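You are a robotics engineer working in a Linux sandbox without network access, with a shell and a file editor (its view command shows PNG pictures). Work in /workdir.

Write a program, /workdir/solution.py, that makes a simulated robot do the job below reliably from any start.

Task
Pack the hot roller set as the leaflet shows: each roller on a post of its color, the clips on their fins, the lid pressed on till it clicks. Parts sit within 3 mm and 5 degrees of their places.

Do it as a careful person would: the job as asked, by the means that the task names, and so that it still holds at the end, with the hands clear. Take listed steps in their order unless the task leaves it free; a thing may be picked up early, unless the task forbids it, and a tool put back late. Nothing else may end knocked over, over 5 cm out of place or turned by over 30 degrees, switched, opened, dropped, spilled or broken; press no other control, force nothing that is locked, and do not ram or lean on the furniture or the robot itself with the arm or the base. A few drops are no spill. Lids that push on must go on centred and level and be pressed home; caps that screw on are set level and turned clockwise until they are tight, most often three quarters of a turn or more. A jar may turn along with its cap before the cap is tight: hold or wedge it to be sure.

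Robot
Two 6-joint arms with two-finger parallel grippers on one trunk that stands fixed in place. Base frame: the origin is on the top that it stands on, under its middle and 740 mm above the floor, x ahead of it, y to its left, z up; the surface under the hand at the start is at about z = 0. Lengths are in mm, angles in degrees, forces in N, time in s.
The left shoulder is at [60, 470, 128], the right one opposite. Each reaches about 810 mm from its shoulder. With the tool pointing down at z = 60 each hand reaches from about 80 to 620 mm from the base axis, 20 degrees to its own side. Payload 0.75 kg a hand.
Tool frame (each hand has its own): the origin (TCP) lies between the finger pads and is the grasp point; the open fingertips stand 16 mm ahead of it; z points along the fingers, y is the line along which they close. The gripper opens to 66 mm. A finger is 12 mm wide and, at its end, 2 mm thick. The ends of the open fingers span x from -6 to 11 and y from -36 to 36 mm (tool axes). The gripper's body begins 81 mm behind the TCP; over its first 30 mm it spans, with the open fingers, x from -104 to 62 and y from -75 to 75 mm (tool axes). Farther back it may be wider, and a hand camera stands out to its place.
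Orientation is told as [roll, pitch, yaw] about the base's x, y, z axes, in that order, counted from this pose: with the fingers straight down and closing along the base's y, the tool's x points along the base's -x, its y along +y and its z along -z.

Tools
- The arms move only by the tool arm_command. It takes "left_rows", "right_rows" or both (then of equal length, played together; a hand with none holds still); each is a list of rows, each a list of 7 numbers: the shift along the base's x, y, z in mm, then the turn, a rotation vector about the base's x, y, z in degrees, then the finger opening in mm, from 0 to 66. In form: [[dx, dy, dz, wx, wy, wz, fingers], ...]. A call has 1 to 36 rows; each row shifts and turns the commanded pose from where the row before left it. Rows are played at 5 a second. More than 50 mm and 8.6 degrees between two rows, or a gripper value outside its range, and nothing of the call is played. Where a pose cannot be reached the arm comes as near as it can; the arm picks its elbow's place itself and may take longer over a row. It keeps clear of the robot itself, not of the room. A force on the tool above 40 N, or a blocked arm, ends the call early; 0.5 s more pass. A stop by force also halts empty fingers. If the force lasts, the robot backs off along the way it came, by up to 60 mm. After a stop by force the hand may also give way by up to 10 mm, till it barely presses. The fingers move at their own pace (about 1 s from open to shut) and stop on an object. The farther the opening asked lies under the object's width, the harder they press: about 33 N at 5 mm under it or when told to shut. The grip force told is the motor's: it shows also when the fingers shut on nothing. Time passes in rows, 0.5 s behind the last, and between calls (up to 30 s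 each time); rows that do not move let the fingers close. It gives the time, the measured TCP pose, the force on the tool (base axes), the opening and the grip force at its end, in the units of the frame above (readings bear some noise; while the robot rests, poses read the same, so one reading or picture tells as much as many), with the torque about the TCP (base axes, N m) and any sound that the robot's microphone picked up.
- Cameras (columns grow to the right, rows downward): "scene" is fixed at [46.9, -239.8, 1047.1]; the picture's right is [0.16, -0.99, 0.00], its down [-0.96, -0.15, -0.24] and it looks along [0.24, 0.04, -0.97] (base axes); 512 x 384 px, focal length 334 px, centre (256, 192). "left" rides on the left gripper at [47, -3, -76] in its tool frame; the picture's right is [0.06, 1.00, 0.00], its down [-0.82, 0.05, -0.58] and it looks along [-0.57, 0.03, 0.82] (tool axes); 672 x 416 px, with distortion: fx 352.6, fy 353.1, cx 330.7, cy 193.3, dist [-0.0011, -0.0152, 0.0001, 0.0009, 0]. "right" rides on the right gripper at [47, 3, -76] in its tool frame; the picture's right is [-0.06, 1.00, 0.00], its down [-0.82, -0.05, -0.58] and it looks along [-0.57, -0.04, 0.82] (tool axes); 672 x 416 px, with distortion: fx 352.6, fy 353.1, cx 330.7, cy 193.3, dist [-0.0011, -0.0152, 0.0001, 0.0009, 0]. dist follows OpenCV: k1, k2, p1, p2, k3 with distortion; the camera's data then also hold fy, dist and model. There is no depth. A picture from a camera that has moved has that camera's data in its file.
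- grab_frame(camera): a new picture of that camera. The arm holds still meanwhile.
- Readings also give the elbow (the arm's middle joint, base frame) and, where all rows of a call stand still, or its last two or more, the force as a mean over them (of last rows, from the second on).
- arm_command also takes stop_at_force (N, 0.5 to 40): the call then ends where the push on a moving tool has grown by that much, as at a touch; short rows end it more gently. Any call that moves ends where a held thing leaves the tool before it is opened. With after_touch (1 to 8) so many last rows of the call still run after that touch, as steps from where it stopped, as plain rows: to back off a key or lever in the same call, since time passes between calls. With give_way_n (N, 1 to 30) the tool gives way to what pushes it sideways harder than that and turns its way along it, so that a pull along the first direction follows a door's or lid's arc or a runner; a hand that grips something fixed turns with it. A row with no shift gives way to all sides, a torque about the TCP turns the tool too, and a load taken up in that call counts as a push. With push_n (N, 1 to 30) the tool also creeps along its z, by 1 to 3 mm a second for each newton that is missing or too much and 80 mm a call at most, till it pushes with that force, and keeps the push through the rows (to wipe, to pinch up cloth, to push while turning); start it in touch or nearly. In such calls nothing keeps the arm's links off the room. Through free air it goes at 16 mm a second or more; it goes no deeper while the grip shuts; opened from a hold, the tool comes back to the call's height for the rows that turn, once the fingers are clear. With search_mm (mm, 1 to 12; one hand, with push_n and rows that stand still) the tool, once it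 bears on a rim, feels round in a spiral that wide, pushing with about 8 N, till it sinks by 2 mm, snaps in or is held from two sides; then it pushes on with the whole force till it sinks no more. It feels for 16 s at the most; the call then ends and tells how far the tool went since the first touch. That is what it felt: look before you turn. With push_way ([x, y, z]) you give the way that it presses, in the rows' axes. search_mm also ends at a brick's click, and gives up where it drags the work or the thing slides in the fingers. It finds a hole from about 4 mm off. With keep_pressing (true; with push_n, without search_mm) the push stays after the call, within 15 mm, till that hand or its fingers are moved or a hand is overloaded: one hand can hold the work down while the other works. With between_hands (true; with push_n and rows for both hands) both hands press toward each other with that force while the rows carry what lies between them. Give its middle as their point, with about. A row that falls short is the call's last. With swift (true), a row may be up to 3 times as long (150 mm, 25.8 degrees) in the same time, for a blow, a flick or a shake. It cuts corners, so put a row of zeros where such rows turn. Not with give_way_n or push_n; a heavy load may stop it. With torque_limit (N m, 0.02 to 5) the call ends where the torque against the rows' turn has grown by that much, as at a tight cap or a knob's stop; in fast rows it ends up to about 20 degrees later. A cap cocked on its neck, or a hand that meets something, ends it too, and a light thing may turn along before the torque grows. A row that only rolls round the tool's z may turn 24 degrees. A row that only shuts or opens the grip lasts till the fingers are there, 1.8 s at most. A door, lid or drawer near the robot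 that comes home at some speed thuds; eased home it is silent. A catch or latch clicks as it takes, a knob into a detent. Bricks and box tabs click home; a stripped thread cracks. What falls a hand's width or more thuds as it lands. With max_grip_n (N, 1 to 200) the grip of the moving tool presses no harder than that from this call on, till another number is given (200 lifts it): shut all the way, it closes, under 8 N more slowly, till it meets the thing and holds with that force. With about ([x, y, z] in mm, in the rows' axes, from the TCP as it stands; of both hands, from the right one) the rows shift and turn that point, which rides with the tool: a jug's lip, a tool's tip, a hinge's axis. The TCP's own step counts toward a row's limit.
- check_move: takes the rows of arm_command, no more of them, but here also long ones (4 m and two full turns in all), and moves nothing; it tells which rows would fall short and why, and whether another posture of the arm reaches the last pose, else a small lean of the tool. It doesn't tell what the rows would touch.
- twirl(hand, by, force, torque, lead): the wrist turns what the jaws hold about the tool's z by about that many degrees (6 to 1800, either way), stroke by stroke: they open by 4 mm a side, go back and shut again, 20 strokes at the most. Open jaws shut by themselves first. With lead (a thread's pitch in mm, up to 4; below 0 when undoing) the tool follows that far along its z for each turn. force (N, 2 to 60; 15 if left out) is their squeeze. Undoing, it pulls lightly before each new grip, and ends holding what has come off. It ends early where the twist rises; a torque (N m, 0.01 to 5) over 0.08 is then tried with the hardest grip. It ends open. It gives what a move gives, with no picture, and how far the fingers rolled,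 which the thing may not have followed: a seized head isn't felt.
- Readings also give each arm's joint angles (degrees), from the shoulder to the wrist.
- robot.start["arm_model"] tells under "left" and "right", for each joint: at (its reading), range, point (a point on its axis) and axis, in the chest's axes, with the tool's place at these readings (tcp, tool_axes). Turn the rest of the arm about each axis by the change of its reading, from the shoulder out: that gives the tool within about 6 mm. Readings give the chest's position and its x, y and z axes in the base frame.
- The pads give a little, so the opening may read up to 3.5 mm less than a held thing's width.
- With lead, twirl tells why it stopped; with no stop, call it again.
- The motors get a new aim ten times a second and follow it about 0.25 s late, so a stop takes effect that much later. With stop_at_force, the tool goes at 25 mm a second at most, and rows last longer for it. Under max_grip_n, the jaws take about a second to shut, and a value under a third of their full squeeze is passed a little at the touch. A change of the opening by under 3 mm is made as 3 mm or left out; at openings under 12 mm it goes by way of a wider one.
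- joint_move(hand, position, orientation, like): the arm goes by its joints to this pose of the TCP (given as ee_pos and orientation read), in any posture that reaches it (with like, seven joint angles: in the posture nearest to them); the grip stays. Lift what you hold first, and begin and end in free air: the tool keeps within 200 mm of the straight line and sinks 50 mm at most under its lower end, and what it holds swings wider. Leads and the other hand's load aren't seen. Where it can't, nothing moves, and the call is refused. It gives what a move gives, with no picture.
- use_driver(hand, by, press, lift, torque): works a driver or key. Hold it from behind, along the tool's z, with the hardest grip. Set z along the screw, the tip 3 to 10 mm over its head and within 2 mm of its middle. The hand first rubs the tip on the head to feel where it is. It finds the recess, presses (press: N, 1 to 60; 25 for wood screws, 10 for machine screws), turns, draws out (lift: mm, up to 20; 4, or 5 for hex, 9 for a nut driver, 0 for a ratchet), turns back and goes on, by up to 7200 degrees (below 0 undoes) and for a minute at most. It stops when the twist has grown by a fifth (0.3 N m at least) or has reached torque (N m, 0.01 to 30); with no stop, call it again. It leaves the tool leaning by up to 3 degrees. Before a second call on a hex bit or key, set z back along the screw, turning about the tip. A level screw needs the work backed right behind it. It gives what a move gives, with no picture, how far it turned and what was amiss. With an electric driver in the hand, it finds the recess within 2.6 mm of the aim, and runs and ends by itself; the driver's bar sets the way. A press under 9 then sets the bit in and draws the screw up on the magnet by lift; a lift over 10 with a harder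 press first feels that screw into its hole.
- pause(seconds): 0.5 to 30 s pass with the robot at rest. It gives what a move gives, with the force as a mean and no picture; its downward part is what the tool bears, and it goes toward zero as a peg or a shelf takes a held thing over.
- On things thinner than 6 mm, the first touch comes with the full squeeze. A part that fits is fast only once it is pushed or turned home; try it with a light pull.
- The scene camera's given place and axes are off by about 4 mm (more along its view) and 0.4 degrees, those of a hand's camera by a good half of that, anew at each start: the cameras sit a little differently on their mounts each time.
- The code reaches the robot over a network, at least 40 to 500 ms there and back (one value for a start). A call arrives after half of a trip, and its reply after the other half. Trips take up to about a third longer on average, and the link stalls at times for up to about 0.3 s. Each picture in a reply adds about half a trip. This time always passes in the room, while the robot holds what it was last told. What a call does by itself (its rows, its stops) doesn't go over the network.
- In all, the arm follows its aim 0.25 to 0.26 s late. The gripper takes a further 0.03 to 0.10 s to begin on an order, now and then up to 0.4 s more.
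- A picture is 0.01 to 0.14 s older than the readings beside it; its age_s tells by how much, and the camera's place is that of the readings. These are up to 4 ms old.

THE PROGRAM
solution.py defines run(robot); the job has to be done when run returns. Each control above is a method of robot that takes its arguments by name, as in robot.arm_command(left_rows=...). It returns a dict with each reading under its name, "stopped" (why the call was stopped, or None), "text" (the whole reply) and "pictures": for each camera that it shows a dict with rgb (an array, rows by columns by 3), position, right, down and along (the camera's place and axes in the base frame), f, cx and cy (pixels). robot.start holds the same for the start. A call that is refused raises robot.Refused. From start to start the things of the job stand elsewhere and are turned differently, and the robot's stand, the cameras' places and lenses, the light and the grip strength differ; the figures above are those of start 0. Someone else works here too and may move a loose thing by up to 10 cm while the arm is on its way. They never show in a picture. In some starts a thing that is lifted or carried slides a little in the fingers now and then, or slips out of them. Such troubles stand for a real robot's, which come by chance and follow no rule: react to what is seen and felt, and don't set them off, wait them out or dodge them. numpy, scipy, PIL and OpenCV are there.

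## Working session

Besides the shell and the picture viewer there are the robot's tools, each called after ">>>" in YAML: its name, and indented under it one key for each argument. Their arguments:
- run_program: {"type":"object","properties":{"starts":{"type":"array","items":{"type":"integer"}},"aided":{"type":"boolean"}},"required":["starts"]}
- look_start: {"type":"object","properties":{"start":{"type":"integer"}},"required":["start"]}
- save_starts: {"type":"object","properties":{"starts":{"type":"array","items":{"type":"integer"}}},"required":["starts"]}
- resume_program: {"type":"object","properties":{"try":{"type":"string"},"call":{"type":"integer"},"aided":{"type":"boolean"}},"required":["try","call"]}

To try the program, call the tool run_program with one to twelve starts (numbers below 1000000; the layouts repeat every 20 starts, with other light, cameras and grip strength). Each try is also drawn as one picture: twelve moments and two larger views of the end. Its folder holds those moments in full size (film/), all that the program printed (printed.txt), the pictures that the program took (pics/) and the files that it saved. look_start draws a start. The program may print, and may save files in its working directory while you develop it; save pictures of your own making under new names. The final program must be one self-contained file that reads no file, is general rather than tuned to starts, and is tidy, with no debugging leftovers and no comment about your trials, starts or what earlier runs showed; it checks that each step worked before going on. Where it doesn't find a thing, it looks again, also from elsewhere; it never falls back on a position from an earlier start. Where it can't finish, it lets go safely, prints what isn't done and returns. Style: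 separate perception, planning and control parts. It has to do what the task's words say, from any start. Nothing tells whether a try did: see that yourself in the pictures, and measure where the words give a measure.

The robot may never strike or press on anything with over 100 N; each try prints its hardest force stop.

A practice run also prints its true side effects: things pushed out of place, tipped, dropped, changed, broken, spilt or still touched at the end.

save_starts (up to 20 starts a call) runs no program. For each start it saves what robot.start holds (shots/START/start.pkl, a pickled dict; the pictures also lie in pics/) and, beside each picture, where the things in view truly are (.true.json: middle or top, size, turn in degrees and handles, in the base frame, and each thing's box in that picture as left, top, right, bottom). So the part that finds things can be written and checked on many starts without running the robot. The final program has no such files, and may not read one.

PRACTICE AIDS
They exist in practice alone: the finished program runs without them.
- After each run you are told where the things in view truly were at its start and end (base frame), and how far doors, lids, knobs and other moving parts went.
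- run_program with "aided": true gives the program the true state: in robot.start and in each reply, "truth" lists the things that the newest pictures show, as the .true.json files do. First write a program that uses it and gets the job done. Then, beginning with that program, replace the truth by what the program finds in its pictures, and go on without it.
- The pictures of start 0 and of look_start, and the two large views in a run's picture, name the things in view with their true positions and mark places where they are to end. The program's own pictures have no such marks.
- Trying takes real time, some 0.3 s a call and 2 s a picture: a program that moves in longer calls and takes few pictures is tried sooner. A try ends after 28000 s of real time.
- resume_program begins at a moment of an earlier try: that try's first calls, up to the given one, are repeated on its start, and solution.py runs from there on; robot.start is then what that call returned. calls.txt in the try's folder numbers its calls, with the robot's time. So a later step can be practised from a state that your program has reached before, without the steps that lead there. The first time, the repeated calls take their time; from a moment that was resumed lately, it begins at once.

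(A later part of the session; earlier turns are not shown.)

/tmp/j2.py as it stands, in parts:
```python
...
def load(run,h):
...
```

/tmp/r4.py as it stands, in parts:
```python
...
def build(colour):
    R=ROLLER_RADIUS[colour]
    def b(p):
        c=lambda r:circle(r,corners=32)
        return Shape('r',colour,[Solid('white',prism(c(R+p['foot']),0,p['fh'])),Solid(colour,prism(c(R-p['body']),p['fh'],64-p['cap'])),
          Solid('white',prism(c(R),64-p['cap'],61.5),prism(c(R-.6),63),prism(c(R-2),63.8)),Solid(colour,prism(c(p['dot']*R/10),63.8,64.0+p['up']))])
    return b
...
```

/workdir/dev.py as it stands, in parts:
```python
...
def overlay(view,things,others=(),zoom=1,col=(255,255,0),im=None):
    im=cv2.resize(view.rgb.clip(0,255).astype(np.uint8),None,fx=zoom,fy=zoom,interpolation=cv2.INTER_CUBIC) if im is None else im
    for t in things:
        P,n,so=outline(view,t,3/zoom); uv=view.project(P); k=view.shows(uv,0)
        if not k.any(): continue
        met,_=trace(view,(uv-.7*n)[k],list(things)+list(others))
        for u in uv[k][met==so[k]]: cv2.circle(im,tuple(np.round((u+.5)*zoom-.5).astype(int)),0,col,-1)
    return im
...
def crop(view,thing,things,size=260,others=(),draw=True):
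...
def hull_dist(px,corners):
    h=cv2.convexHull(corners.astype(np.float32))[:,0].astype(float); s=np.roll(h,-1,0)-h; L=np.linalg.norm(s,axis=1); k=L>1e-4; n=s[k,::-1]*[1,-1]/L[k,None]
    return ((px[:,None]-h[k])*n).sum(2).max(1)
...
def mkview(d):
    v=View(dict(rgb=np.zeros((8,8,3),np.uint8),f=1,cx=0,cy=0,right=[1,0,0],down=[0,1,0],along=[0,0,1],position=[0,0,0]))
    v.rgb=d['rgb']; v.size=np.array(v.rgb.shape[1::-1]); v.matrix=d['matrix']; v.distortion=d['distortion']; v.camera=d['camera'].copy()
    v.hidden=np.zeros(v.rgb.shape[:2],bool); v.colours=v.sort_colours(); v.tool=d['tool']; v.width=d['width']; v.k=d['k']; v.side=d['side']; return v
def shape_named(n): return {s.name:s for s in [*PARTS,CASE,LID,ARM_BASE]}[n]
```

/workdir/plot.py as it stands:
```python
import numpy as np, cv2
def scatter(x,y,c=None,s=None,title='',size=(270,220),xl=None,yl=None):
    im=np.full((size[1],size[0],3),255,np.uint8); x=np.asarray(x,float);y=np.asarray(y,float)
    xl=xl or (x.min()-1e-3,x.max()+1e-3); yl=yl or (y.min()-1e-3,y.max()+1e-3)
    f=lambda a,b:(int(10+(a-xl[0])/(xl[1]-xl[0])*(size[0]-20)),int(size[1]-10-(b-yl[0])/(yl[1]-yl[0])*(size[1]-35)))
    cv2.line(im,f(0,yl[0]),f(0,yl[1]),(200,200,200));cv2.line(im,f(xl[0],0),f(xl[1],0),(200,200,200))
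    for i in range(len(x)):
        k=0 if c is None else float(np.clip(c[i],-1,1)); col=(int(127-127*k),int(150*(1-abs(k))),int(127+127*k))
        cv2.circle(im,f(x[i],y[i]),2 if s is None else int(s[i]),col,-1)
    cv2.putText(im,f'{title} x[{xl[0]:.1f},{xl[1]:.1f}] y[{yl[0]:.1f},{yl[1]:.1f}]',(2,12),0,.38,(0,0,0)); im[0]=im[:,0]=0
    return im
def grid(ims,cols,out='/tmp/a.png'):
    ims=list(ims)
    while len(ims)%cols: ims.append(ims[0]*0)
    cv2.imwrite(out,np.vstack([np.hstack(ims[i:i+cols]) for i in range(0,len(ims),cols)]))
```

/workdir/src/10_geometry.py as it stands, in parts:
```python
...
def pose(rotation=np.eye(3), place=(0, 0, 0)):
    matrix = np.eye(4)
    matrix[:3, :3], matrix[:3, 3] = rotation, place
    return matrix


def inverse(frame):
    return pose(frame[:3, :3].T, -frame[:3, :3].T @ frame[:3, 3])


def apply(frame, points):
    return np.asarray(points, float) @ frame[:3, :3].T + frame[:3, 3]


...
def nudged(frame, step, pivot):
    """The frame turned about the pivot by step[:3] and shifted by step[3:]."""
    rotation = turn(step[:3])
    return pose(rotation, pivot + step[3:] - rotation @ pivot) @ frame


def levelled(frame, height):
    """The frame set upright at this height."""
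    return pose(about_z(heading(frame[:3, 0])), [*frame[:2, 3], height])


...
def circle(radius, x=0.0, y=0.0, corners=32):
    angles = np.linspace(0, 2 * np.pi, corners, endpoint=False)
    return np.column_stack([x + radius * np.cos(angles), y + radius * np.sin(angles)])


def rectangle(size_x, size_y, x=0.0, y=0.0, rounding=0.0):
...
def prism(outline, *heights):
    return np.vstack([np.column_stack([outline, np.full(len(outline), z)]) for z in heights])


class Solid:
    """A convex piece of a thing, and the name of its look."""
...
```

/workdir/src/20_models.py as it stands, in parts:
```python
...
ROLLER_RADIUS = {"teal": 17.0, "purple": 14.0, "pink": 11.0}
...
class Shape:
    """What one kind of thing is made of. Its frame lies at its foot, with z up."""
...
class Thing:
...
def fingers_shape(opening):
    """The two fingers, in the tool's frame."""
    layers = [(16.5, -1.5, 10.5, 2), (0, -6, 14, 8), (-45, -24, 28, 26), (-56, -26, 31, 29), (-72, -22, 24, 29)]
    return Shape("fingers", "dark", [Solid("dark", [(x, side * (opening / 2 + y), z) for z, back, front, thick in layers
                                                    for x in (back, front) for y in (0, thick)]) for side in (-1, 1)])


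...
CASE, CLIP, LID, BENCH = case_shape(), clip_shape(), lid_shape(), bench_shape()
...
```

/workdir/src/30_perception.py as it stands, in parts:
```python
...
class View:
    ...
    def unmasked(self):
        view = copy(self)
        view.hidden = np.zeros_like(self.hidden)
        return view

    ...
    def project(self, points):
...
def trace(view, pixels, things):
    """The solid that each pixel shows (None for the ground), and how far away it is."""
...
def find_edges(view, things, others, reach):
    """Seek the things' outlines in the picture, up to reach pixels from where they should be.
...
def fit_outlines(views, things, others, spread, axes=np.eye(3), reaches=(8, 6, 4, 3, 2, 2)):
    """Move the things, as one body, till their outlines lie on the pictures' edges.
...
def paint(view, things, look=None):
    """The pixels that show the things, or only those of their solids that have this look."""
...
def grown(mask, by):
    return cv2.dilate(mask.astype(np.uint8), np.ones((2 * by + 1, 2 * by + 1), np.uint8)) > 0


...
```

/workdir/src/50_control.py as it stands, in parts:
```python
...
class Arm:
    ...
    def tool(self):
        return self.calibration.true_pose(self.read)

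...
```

```bash
cd /workdir && cat >> dev.py <<'E'
def load_dump(run):
    V,L,case=pickle.load(open(f'/tmp/d_{run}.pkl','rb')); C={}
    def view(k):
        if k not in C: C[k]=mkview(V[k]); C[k].hidden=V[k]['hidden'].copy(); C[k].where=V[k]['where']
        return C[k]
    for l in L: l['O']=[Thing(shape_named(n),p) for n,p in l['others']]
    return view,L,case,V
def joint_fit(samples,build,p,free,reaches=(4,3,2),prior=1.,sig=None):
    """samples: (views, pose, others, spread6); shared shape parameters, a pose step for each"""
    n=len(free); x=np.zeros(n); Y=np.zeros((len(samples),6))
    def shape(x): return build({**p,**{k:p[k]+x[i] for i,k in enumerate(free)}})
    def placed(sh,s,y): return Thing(sh,nudged(s[1],y,apply(s[1],sh.middle)))
    for R in reaches:
        sh=shape(x); OB=[]
        for s,y in zip(samples,Y):
            t=placed(sh,s,y); ob=[]
            for v in s[0]:
                P,nn,off=find_edges(v,[t],list(s[2]),R); k=~np.isnan(off); P,nn,off=P[k],nn[k],off[k]; uv=v.project(P)
                met=trace(v,uv-.7*nn,[t])[0] if k.any() else np.zeros(0,object); ob.append([(uv+nn*off[:,None])[met==so] for so in sh.solids])
            OB.append(ob)
        def res(sh,i,y):
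            t=placed(sh,samples[i],y); return np.concatenate([np.zeros(0)]+[hull_dist(o,v.project(apply(t.pose,so.points))) for v,ob in zip(samples[i][0],OB[i]) for so,o in zip(sh.solids,ob) if len(o)])
        for it in range(2):
            sh=shape(x); shs=[shape(x+.05*e) for e in np.eye(n)]; H=np.eye(n)/prior**2; g=-x/prior**2; back=[]; E=[]
            for i,s in enumerate(samples):
                r=res(sh,i,Y[i]); A=np.column_stack([(res(z,i,Y[i])-r)/.05 for z in shs]); B=np.column_stack([(res(sh,i,Y[i]+.05*e)-r)/.05 for e in np.eye(6)])
                w=.1/(1+(r/.7)**2); Pm=np.diag(1/np.array(s[3],float)**2); D=np.linalg.inv(B.T@(B*w[:,None])+Pm); C=A.T@(B*w[:,None]); gb=-B.T@(w*r)-Pm@Y[i]
                H=H+A.T@(A*w[:,None])-C@D@C.T; g=g-A.T@(w*r)-C@D@gb; back.append((D,C,gb)); E.append(abs(r))
            dx=np.linalg.solve(H,g); x=x+dx
            for i,(D,C,gb) in enumerate(back): Y[i]+=D@(gb-C.T@dx)
    q={**p,**{k:round(float(p[k]+x[i]),2) for i,k in enumerate(free)}}; print(q,'sd',np.sqrt(np.diag(np.linalg.inv(H))),'med',np.median(np.concatenate(E)).round(2),len(samples))
    return q,[placed(shape(x),s,y) for s,y in zip(samples,Y)],Y
E
cat > /tmp/r9.py <<'E'
exec(open('/workdir/dev.py').read())
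colour=sys.argv[1]; R=ROLLER_RADIUS[colour]
def b(p):
    c=lambda r:circle(r,corners=24); H=p['H']
    return Shape('r',colour,[Solid('white',prism(c(p['R']),0,p['fh'])),Solid(colour,prism(c(p['body']),p['fh'],H-p['cap'])),
      Solid('white',prism(c(p['R']),H-p['cap'],H-p['e']),prism(c(p['R']-2),H-.3)),Solid(colour,prism(c(p['dot']),H-.3,H))])
S=[];tag=[]
for n in(101,102,105,108):
    view,L,case,V=load_dump(f'009_start{n}'); last={}
    for l in L:
        if l['name']!=colour+' roller' or l['share']<.6: continue
        if 'refine' in l['where'] and len(l['views'])==2 and Thing(CLIP,l['after']).tilt<10:
            z=9.4 if l['after'][2,3]>5 else 0; S.append(([view(k) for k in l['views']],levelled(l['after'],z),l['O'],(.1,.1,1,5,5,.7))); tag.append('i')
        if 'measure_load' in l['where']: last[l['k']]=l
    for l in list(last.values())[:8]:
        v=view(l['k']).unmasked(); S.append(([v],l['after'],l['O']+[Thing(fingers_shape(round(v.width)),v.tool)],(1,1,1,5,5,5))); tag.append('h')
q,T,Y=joint_fit(S,b,dict(R=R,H=64,fh=3.5,body=R-1.4,cap=6.4,e=2.5,dot=.58*R),['R','H','fh','body','cap','e','dot'],reaches=(5,4,3,2))
tag=np.array(tag); print('z',Y[tag=='i',5].round(1),'hand z',Y[tag=='h',5].mean())
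E
python3 /tmp/r9.py teal & python3 /tmp/r9.py pink; wait; grep -h -A12 '"small hot roller"' shots/1/pics/000_scene.true.json | head -20; python3 - <<'E'
import json
for t in json.load(open('/workdir/shots/1/pics/000_scene.true.json'))['things']: print(t['name'],t['size'],t['centre'][2],t.get('top'),end='; ')
E
```

```text
{'R': 17.29, 'H': 63.3, 'fh': 2.61, 'body': 15.88, 'cap': 6.72, 'e': 1.44, 'dot': 10.14} sd [0.06 0.24 0.34 0.06 0.09 0.14 0.05] med 0.47 24
z [ 0.7  0.7  0.3  0.4 -0.3 -0.3 -1.  -1.  -0.1 -0.1] hand z -0.22490380835542176
{'R': 11.28, 'H': 64.94, 'fh': 4.97, 'body': 9.89, 'cap': 6.45, 'e': 1.72, 'dot': 6.56} sd [0.05 0.19 0.24 0.03 0.09 0.12 0.04] med 0.36 48
z [-0.1 -0.1  0.1  0.2  0.2  0.1  0.3  0.3  0.3  0.3  0.2  0.2  0.4  0.4  0.3  0.3  0.4  0.4 -0.6 -0.5 -0.1 -0.  -0.5 -0.5  0.1  0.2] hand z -2.109765686869116
{"time_s": 0.0, "things": [{"name": "large hot roller", "centre": [460.0, -163.0, 41.0], "size": [34.0, 34.0, 64.0], "yaw": -84.0, "tilt": 0, "foot_top_z": [9.0, 73.0], "box": [233, 146, 245, 169]}, {"name": "large hot roller", "centre": [372.0, -293.0, 41.0], "size": [34.0, 34.0, 64.0], "yaw": 81.0, "tilt": 0, "foot_top_z": [9.0, 74.0], "box": [286, 137, 299, 161]}, {"name": "large hot roller", "centre": [315.0, -281.0, 41.0], "size": [34.0, 34.0, 64.0], "yaw": -102.0, "tilt": 0, "foot_top_z": [9.0, 73.0], "box": [298, 150, 311, 174]}, {"name": "medium hot roller", "centre": [425.0, -324.0, 42.0], "size": [28.0, 28.0, 64.0], "yaw": -142.0, "tilt": 0, "foot_top_z": [10.0, 74.0], "box": [281, 123, 291, 145]}, {"name": "medium hot roller", "centre": [287.0, -331.0, 42.0], "size": [28.0, 28.0, 64.0], "yaw": 176.0, "tilt": 0, "foot_top_z": [10.0, 74.0], "box": [318, 146, 330, 168]}, {"name": "medium hot roller", "centre": [492.0, -230.0, 41.0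], "size": [28.0, 28.0, 64.0], "yaw": -109.0, "tilt": 0, "foot_top_z": [9.0, 73.0], "box": [242, 128, 252, 150]}, {"name": "small hot roller", "centre": [411.0, -374.0, 42.0], "size": [22.0, 22.0, 64.0], "yaw": 155.0, "tilt": 0, "foot_top_z": [10.0, 74.0], "box": [296, 118, 305, 138]}, {"name": "small hot roller", "centre": [218.0, -324.0, 42.0], "size": [22.0, 22.0, 64.0], "yaw": 91.0, "tilt": 0, "foot_top_z": [10.0, 74.0], "box": [336, 162, 346, 182]}, {"name": "small hot roller", "centre": [383.0, -183.0, 41.0], "size": [22.0, 22.0, 64.0], "yaw": -58.0, "tilt": 0, "foot_top_z": [9.0, 73.0], "box": [259, 158, 267, 178]}, {"name": "roller clip", "centre": [226.0, 83.0, 28.0], "size": [23.0, 38.0, 38.0], "yaw": -7.0, "tilt": 0, "foot_top_z": [9.0, 47.0], "box": [226, 256, 243, 275]}, {"name": "roller clip", "centre": [200.0, -184.0, 28.0], "size": [23.0, 38.0, 38.0], "yaw": 113.0, "tilt": 0, "foot_top_z": [9.0, 47.0], "box": [305, 200, 321, 216]}, {"name": "roller clip", "centre": [495.0, -300.0, 28.0], "size": [23.0, 38.0, 38.0], "yaw": -155.0, "tilt": 0, "foot_top_z": [9.0, 48.0], "box": [258, 122, 269, 139]}, {"name": "roller case lid", "centre": [375.0, 229.0, 59.0], "size": [213.0, 163.0, 102.0], "yaw": 18.0, "tilt": 0, "foot_top_z": [8.0, 111.0], "box": [92, 213, 203, 309]}, {"name": "hot roller case", "centre": [358.0, -30.0, 52.0], "size": [215.0, 165.0, 87.0], "yaw": -90.0, "tilt": 0, "foot_top_z": [9.0, 96.0], "box": [192, 168, 278, 253]}, {"name": "roller board", "centre": [358.0, -30.0, 5.0], "size": [780.0, 320.0, 8.0], "yaw": -90.0, "tilt": 0, "foot_top_z": [0.0, 10.0], "box": [77, 111, 364, 343]}, {"name": "hot roller leaflet", "centre": [643.0, -20.0, 133.0], "size": [420.0, 193.0, 265.0], "yaw": -91.0, "tilt": 0, "foot_top_z": [0.0, 265.0], "box": [63, 46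, 231, 221]}]}
large hot roller [34.0, 34.0, 64.0] 41.0 None; large hot roller [34.0, 34.0, 64.0] 41.0 None; large hot roller [34.0, 34.0, 64.0] 41.0 None; medium hot roller [28.0, 28.0, 64.0] 42.0 None; medium hot roller [28.0, 28.0, 64.0] 42.0 None; medium hot roller [28.0, 28.0, 64.0] 41.0 None; small hot roller [22.0, 22.0, 64.0] 42.0 None; small hot roller [22.0, 22.0, 64.0] 42.0 None; small hot roller [22.0, 22.0, 64.0] 41.0 None; roller clip [23.0, 38.0, 38.0] 28.0 None; roller clip [23.0, 38.0, 38.0] 28.0 None; roller clip [23.0, 38.0, 38.0] 28.0 None; roller case lid [213.0, 163.0, 102.0] 59.0 None; hot roller case [215.0, 165.0, 87.0] 52.0 None; roller board [780.0, 320.0, 8.0] 5.0 None; hot roller leaflet [420.0, 193.0, 265.0] 133.0 None; 
```

```bash
cd /workdir && cat > /tmp/r10.py <<'E'
exec(open('/workdir/dev.py').read())
ims=[]
for n,ks in((105,(133,136,148)),(102,(144,155,167))):
    view,L,case,V=load_dump(f'009_start{n}')
    for k in ks:
        l=[l for l in L if l['k']==k and l['name']=='lid'][0]; v=view(l['views'][0]); t=Thing(LID,l['after'])
        ims.append(np.ascontiguousarray(overlay(v,[t],l['O'])[::-1,::-1,::-1])[:,90:590])
grid(ims,3)
E
python3 /tmp/r10.py
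```

```text
(no output)
```

View /tmp/a.png

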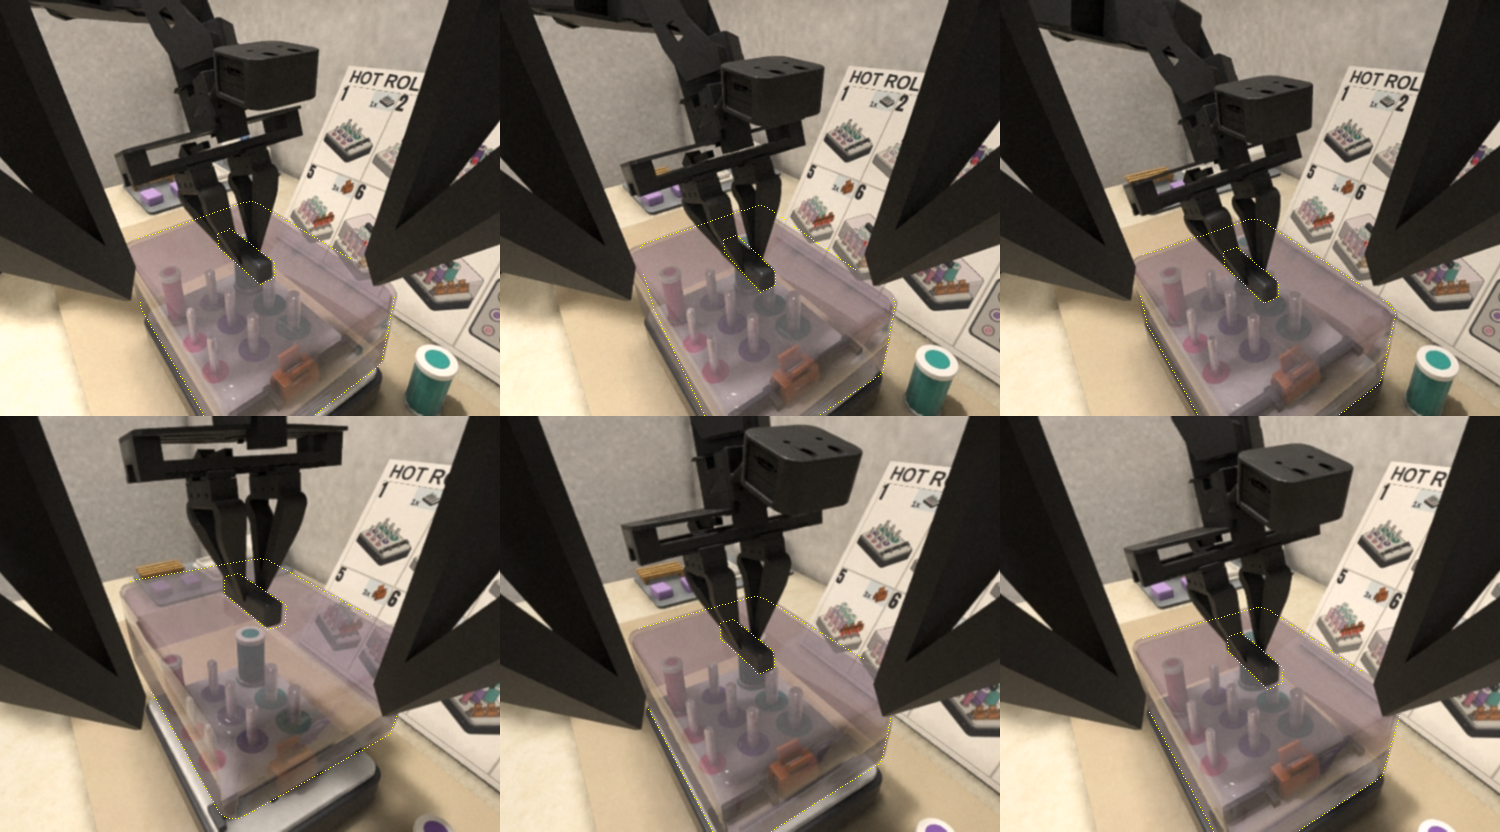

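```bash
cd /workdir && cat > /tmp/r10.py <<'E'
exec(open('/workdir/dev.py').read())
ims=[]
for n,ks in((105,(124,132,147)),(108,(168,176,191))):
    view,L,case,V=load_dump(f'009_start{n}')
    l0=[l for l in L if l['name']=='lid' and l['where']=='close_lid'][0]; load=inverse(view(l0['k']-1).tool)@l0['before']
    for k in ks:
        v=view(k).unmasked(); t=Thing(LID,v.tool@load)
        ims.append(np.ascontiguousarray(overlay(v,[t],[])[::-1,::-1,::-1])[:,70:600])
grid(ims,3)
E
python3 /tmp/r10.py
```

```text
(no output)
```

View /tmp/a.png

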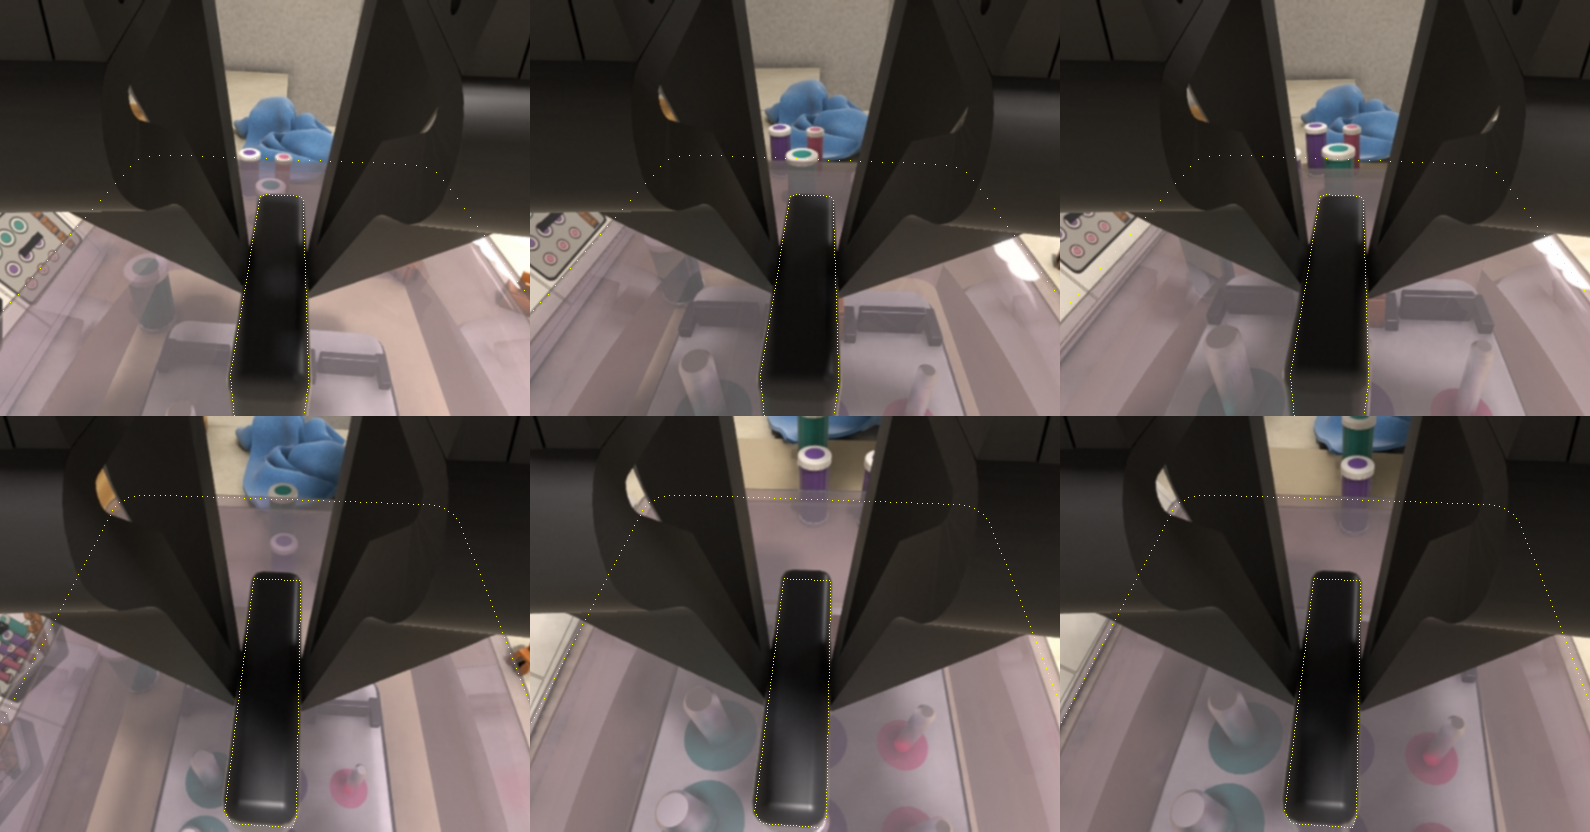

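```bash
cd /workdir && cat > /tmp/r11.py <<'E'
exec(open('/workdir/dev.py').read())
def b(p):
    shell=Solid("lilac",prism(rectangle(p['a0'],p['b0'],rounding=p['r']),0),prism(rectangle(p['a1'],p['b1'],rounding=p['r']),p['h']-p['e']),prism(rectangle(p['a1']-4,p['b1']-4,rounding=p['r']-2),p['h']))
    handle=Solid("dark",prism(rectangle(p['w'],p['l'],rounding=2),p['h'],p['H']-2),prism(rectangle(p['w']-3,p['l']-3,rounding=2),p['H']))
    return Shape('lid','lilac',[shell,handle])
S=[];tag=[]
for n in(101,102,105,108):
    view,L,case,V=load_dump(f'009_start{n}')
    for l in L:
        if l['name']=='lid' and ('refine' in l['where'] or 'locate_lid' in l['where']) and l['share']>.7:
            S.append(([view(k) for k in l['views']],levelled(l['after'],8.6),l['O'],(.15,.15,1,5,5,.7))); tag.append('i')
    LL=[l for l in L if l['name']=='lid' and l['where']=='close_lid']; load=inverse(view(LL[0]['k']-1).tool)@LL[0]['before']
    for l in LL[:3]:
        v=view(l['k']-1).unmasked(); t=Thing(LID,v.tool@load); O=[Thing(fingers_shape(round(v.width)),v.tool)]
        v.hidden=grown(paint(v,O),3)&~grown(paint(v,[Thing(Shape('h','dark',LID.solids[1:]),t.pose)]),14)
        f=fit_outlines([v],[t],O,(.5,.5,.5,2,2,2),reaches=(10,8,6,4,3,2)); S.append(([v],f.motion@t.pose,O,(1,1,1,3,3,3))); tag.append('h')
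    k=max(V); v=view(k)
    if n!=108: S.append(([v],case@pose(place=[0,0,-7.6]),[Thing(CASE,case)],(.15,.15,1,3,3,.7))); tag.append('s')
p=dict(a0=161,b0=211,a1=161,b1=211,r=12,h=83,e=3,w=15,l=68,H=102)
q,T,Y=joint_fit(S,b,p,list(p),reaches=(6,4,3,2),prior=2)
tag=np.array(tag); print(Y[tag=='s'],Y[tag=='i',5])
ims=[np.ascontiguousarray(overlay(s[0][-1],[t],s[2])[::-1,::-1,::-1])[:,70:600] for s,t,g in zip(S,T,tag) if g=='s']
grid(ims,3)
E
cat > /tmp/r12.py <<'E'
exec(open('/workdir/dev.py').read())
def b(p):
    leg=[(p['li'],0),(p['lo'],0),(p['lm'],p['lz']),(p['lt'],p['z1']),(p['li'],p['z1'])]
    wing=[(p['wi'],p['z2']),(p['wo'],p['z2']),(p['to'],p['tz']),(p['ti'],p['H'])]
    solids=[Solid("orange",prism(rectangle(2*p['L'],2*p['lt']),p['z1'],p['z2']))]
    for section,half in((leg,p['L']),(wing,p['W'])):
        solids+=[Solid("orange",[(x,side*y,z) for y,z in section for x in(-half,half)]) for side in(-1,1)]
    return Shape('clip','orange',solids)
S=[];tag=[]
for n in(101,102,105,108):
    view,L,case,V=load_dump(f'009_start{n}'); last={}
    for l in L:
        if l['name']!='clip' or l['share']<.45: continue
        if 'refine' in l['where'] and len(l['views'])==2 and Thing(CLIP,l['after']).tilt<7:
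            z=9.4 if l['after'][2,3]>5 else 0; S.append(([view(k) for k in l['views']],levelled(l['after'],z),l['O'],(.1,.1,1,5,5,.7))); tag.append('i')
        if 'measure_load' in l['where']: last[l['k']]=l
    for l in last.values():
        v=view(l['k']).unmasked(); S.append(([v],l['after'],l['O']+[Thing(fingers_shape(round(v.width)),v.tool)],(1,1,1,5,5,5))); tag.append('h')
p=dict(li=4.3,lo=9.4,lm=11.1,lz=10.2,lt=8.9,z1=20,z2=23,wi=2.6,wo=5.5,to=10.9,tz=37.2,ti=8,H=38.2,L=19,W=11)
q,T,Y=joint_fit(S,b,p,list(p),reaches=(6,4,3,2),prior=1)
tag=np.array(tag); print(Y[tag=='h'].mean(0),Y[tag=='i',5])
H=[crop(s[0][-1],t,[t],380,s[2]) for s,t,g in zip(S,T,tag) if g=='h']
grid(H[::3][:4],4,'/tmp/b.png')
E
python3 /tmp/r11.py & python3 /tmp/r12.py; wait
```

```text
{'li': 4.17, 'lo': 9.04, 'lm': 11.25, 'lz': 10.23, 'lt': 9.04, 'z1': 20.12, 'z2': 23.02, 'wi': 2.09, 'wo': 5.57, 'to': 10.81, 'tz': 37.25, 'ti': 8.13, 'H': 37.43, 'L': 18.91, 'W': 10.72} sd [0.1  0.2  0.08 0.58 0.11 0.35 0.49 0.59 0.61 0.1  0.48 0.24 0.59 0.17 0.21] med 0.41 20
[-0.01 -0.11 -0.   -0.25  0.07  0.31] [ 0.36  0.37 -0.12 -0.12 -0.15 -0.15 -0.02 -0.02]
{'a0': 164.01, 'b0': 212.04, 'a1': 161.85, 'b1': 210.25, 'r': 11.51, 'h': 83.01, 'e': 2.29, 'w': 15.2, 'l': 67.95, 'H': 101.97} sd [0.45 1.02 0.58 0.5  0.86 0.45 0.41 0.09 0.4  0.46] med 0.54 27
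[[ 0.02  0.04 -0.1  -0.25 -0.93 -0.09]
 [ 0.03  0.03 -0.42 -0.14 -0.53 -0.19]
 [ 0.02  0.04 -0.02  0.9  -0.01 -0.25]] [-0.19 -0.19 -0.72  0.12  0.19  0.81 -0.07 -0.29 -0.4   0.11  0.02  0.5 ]
```

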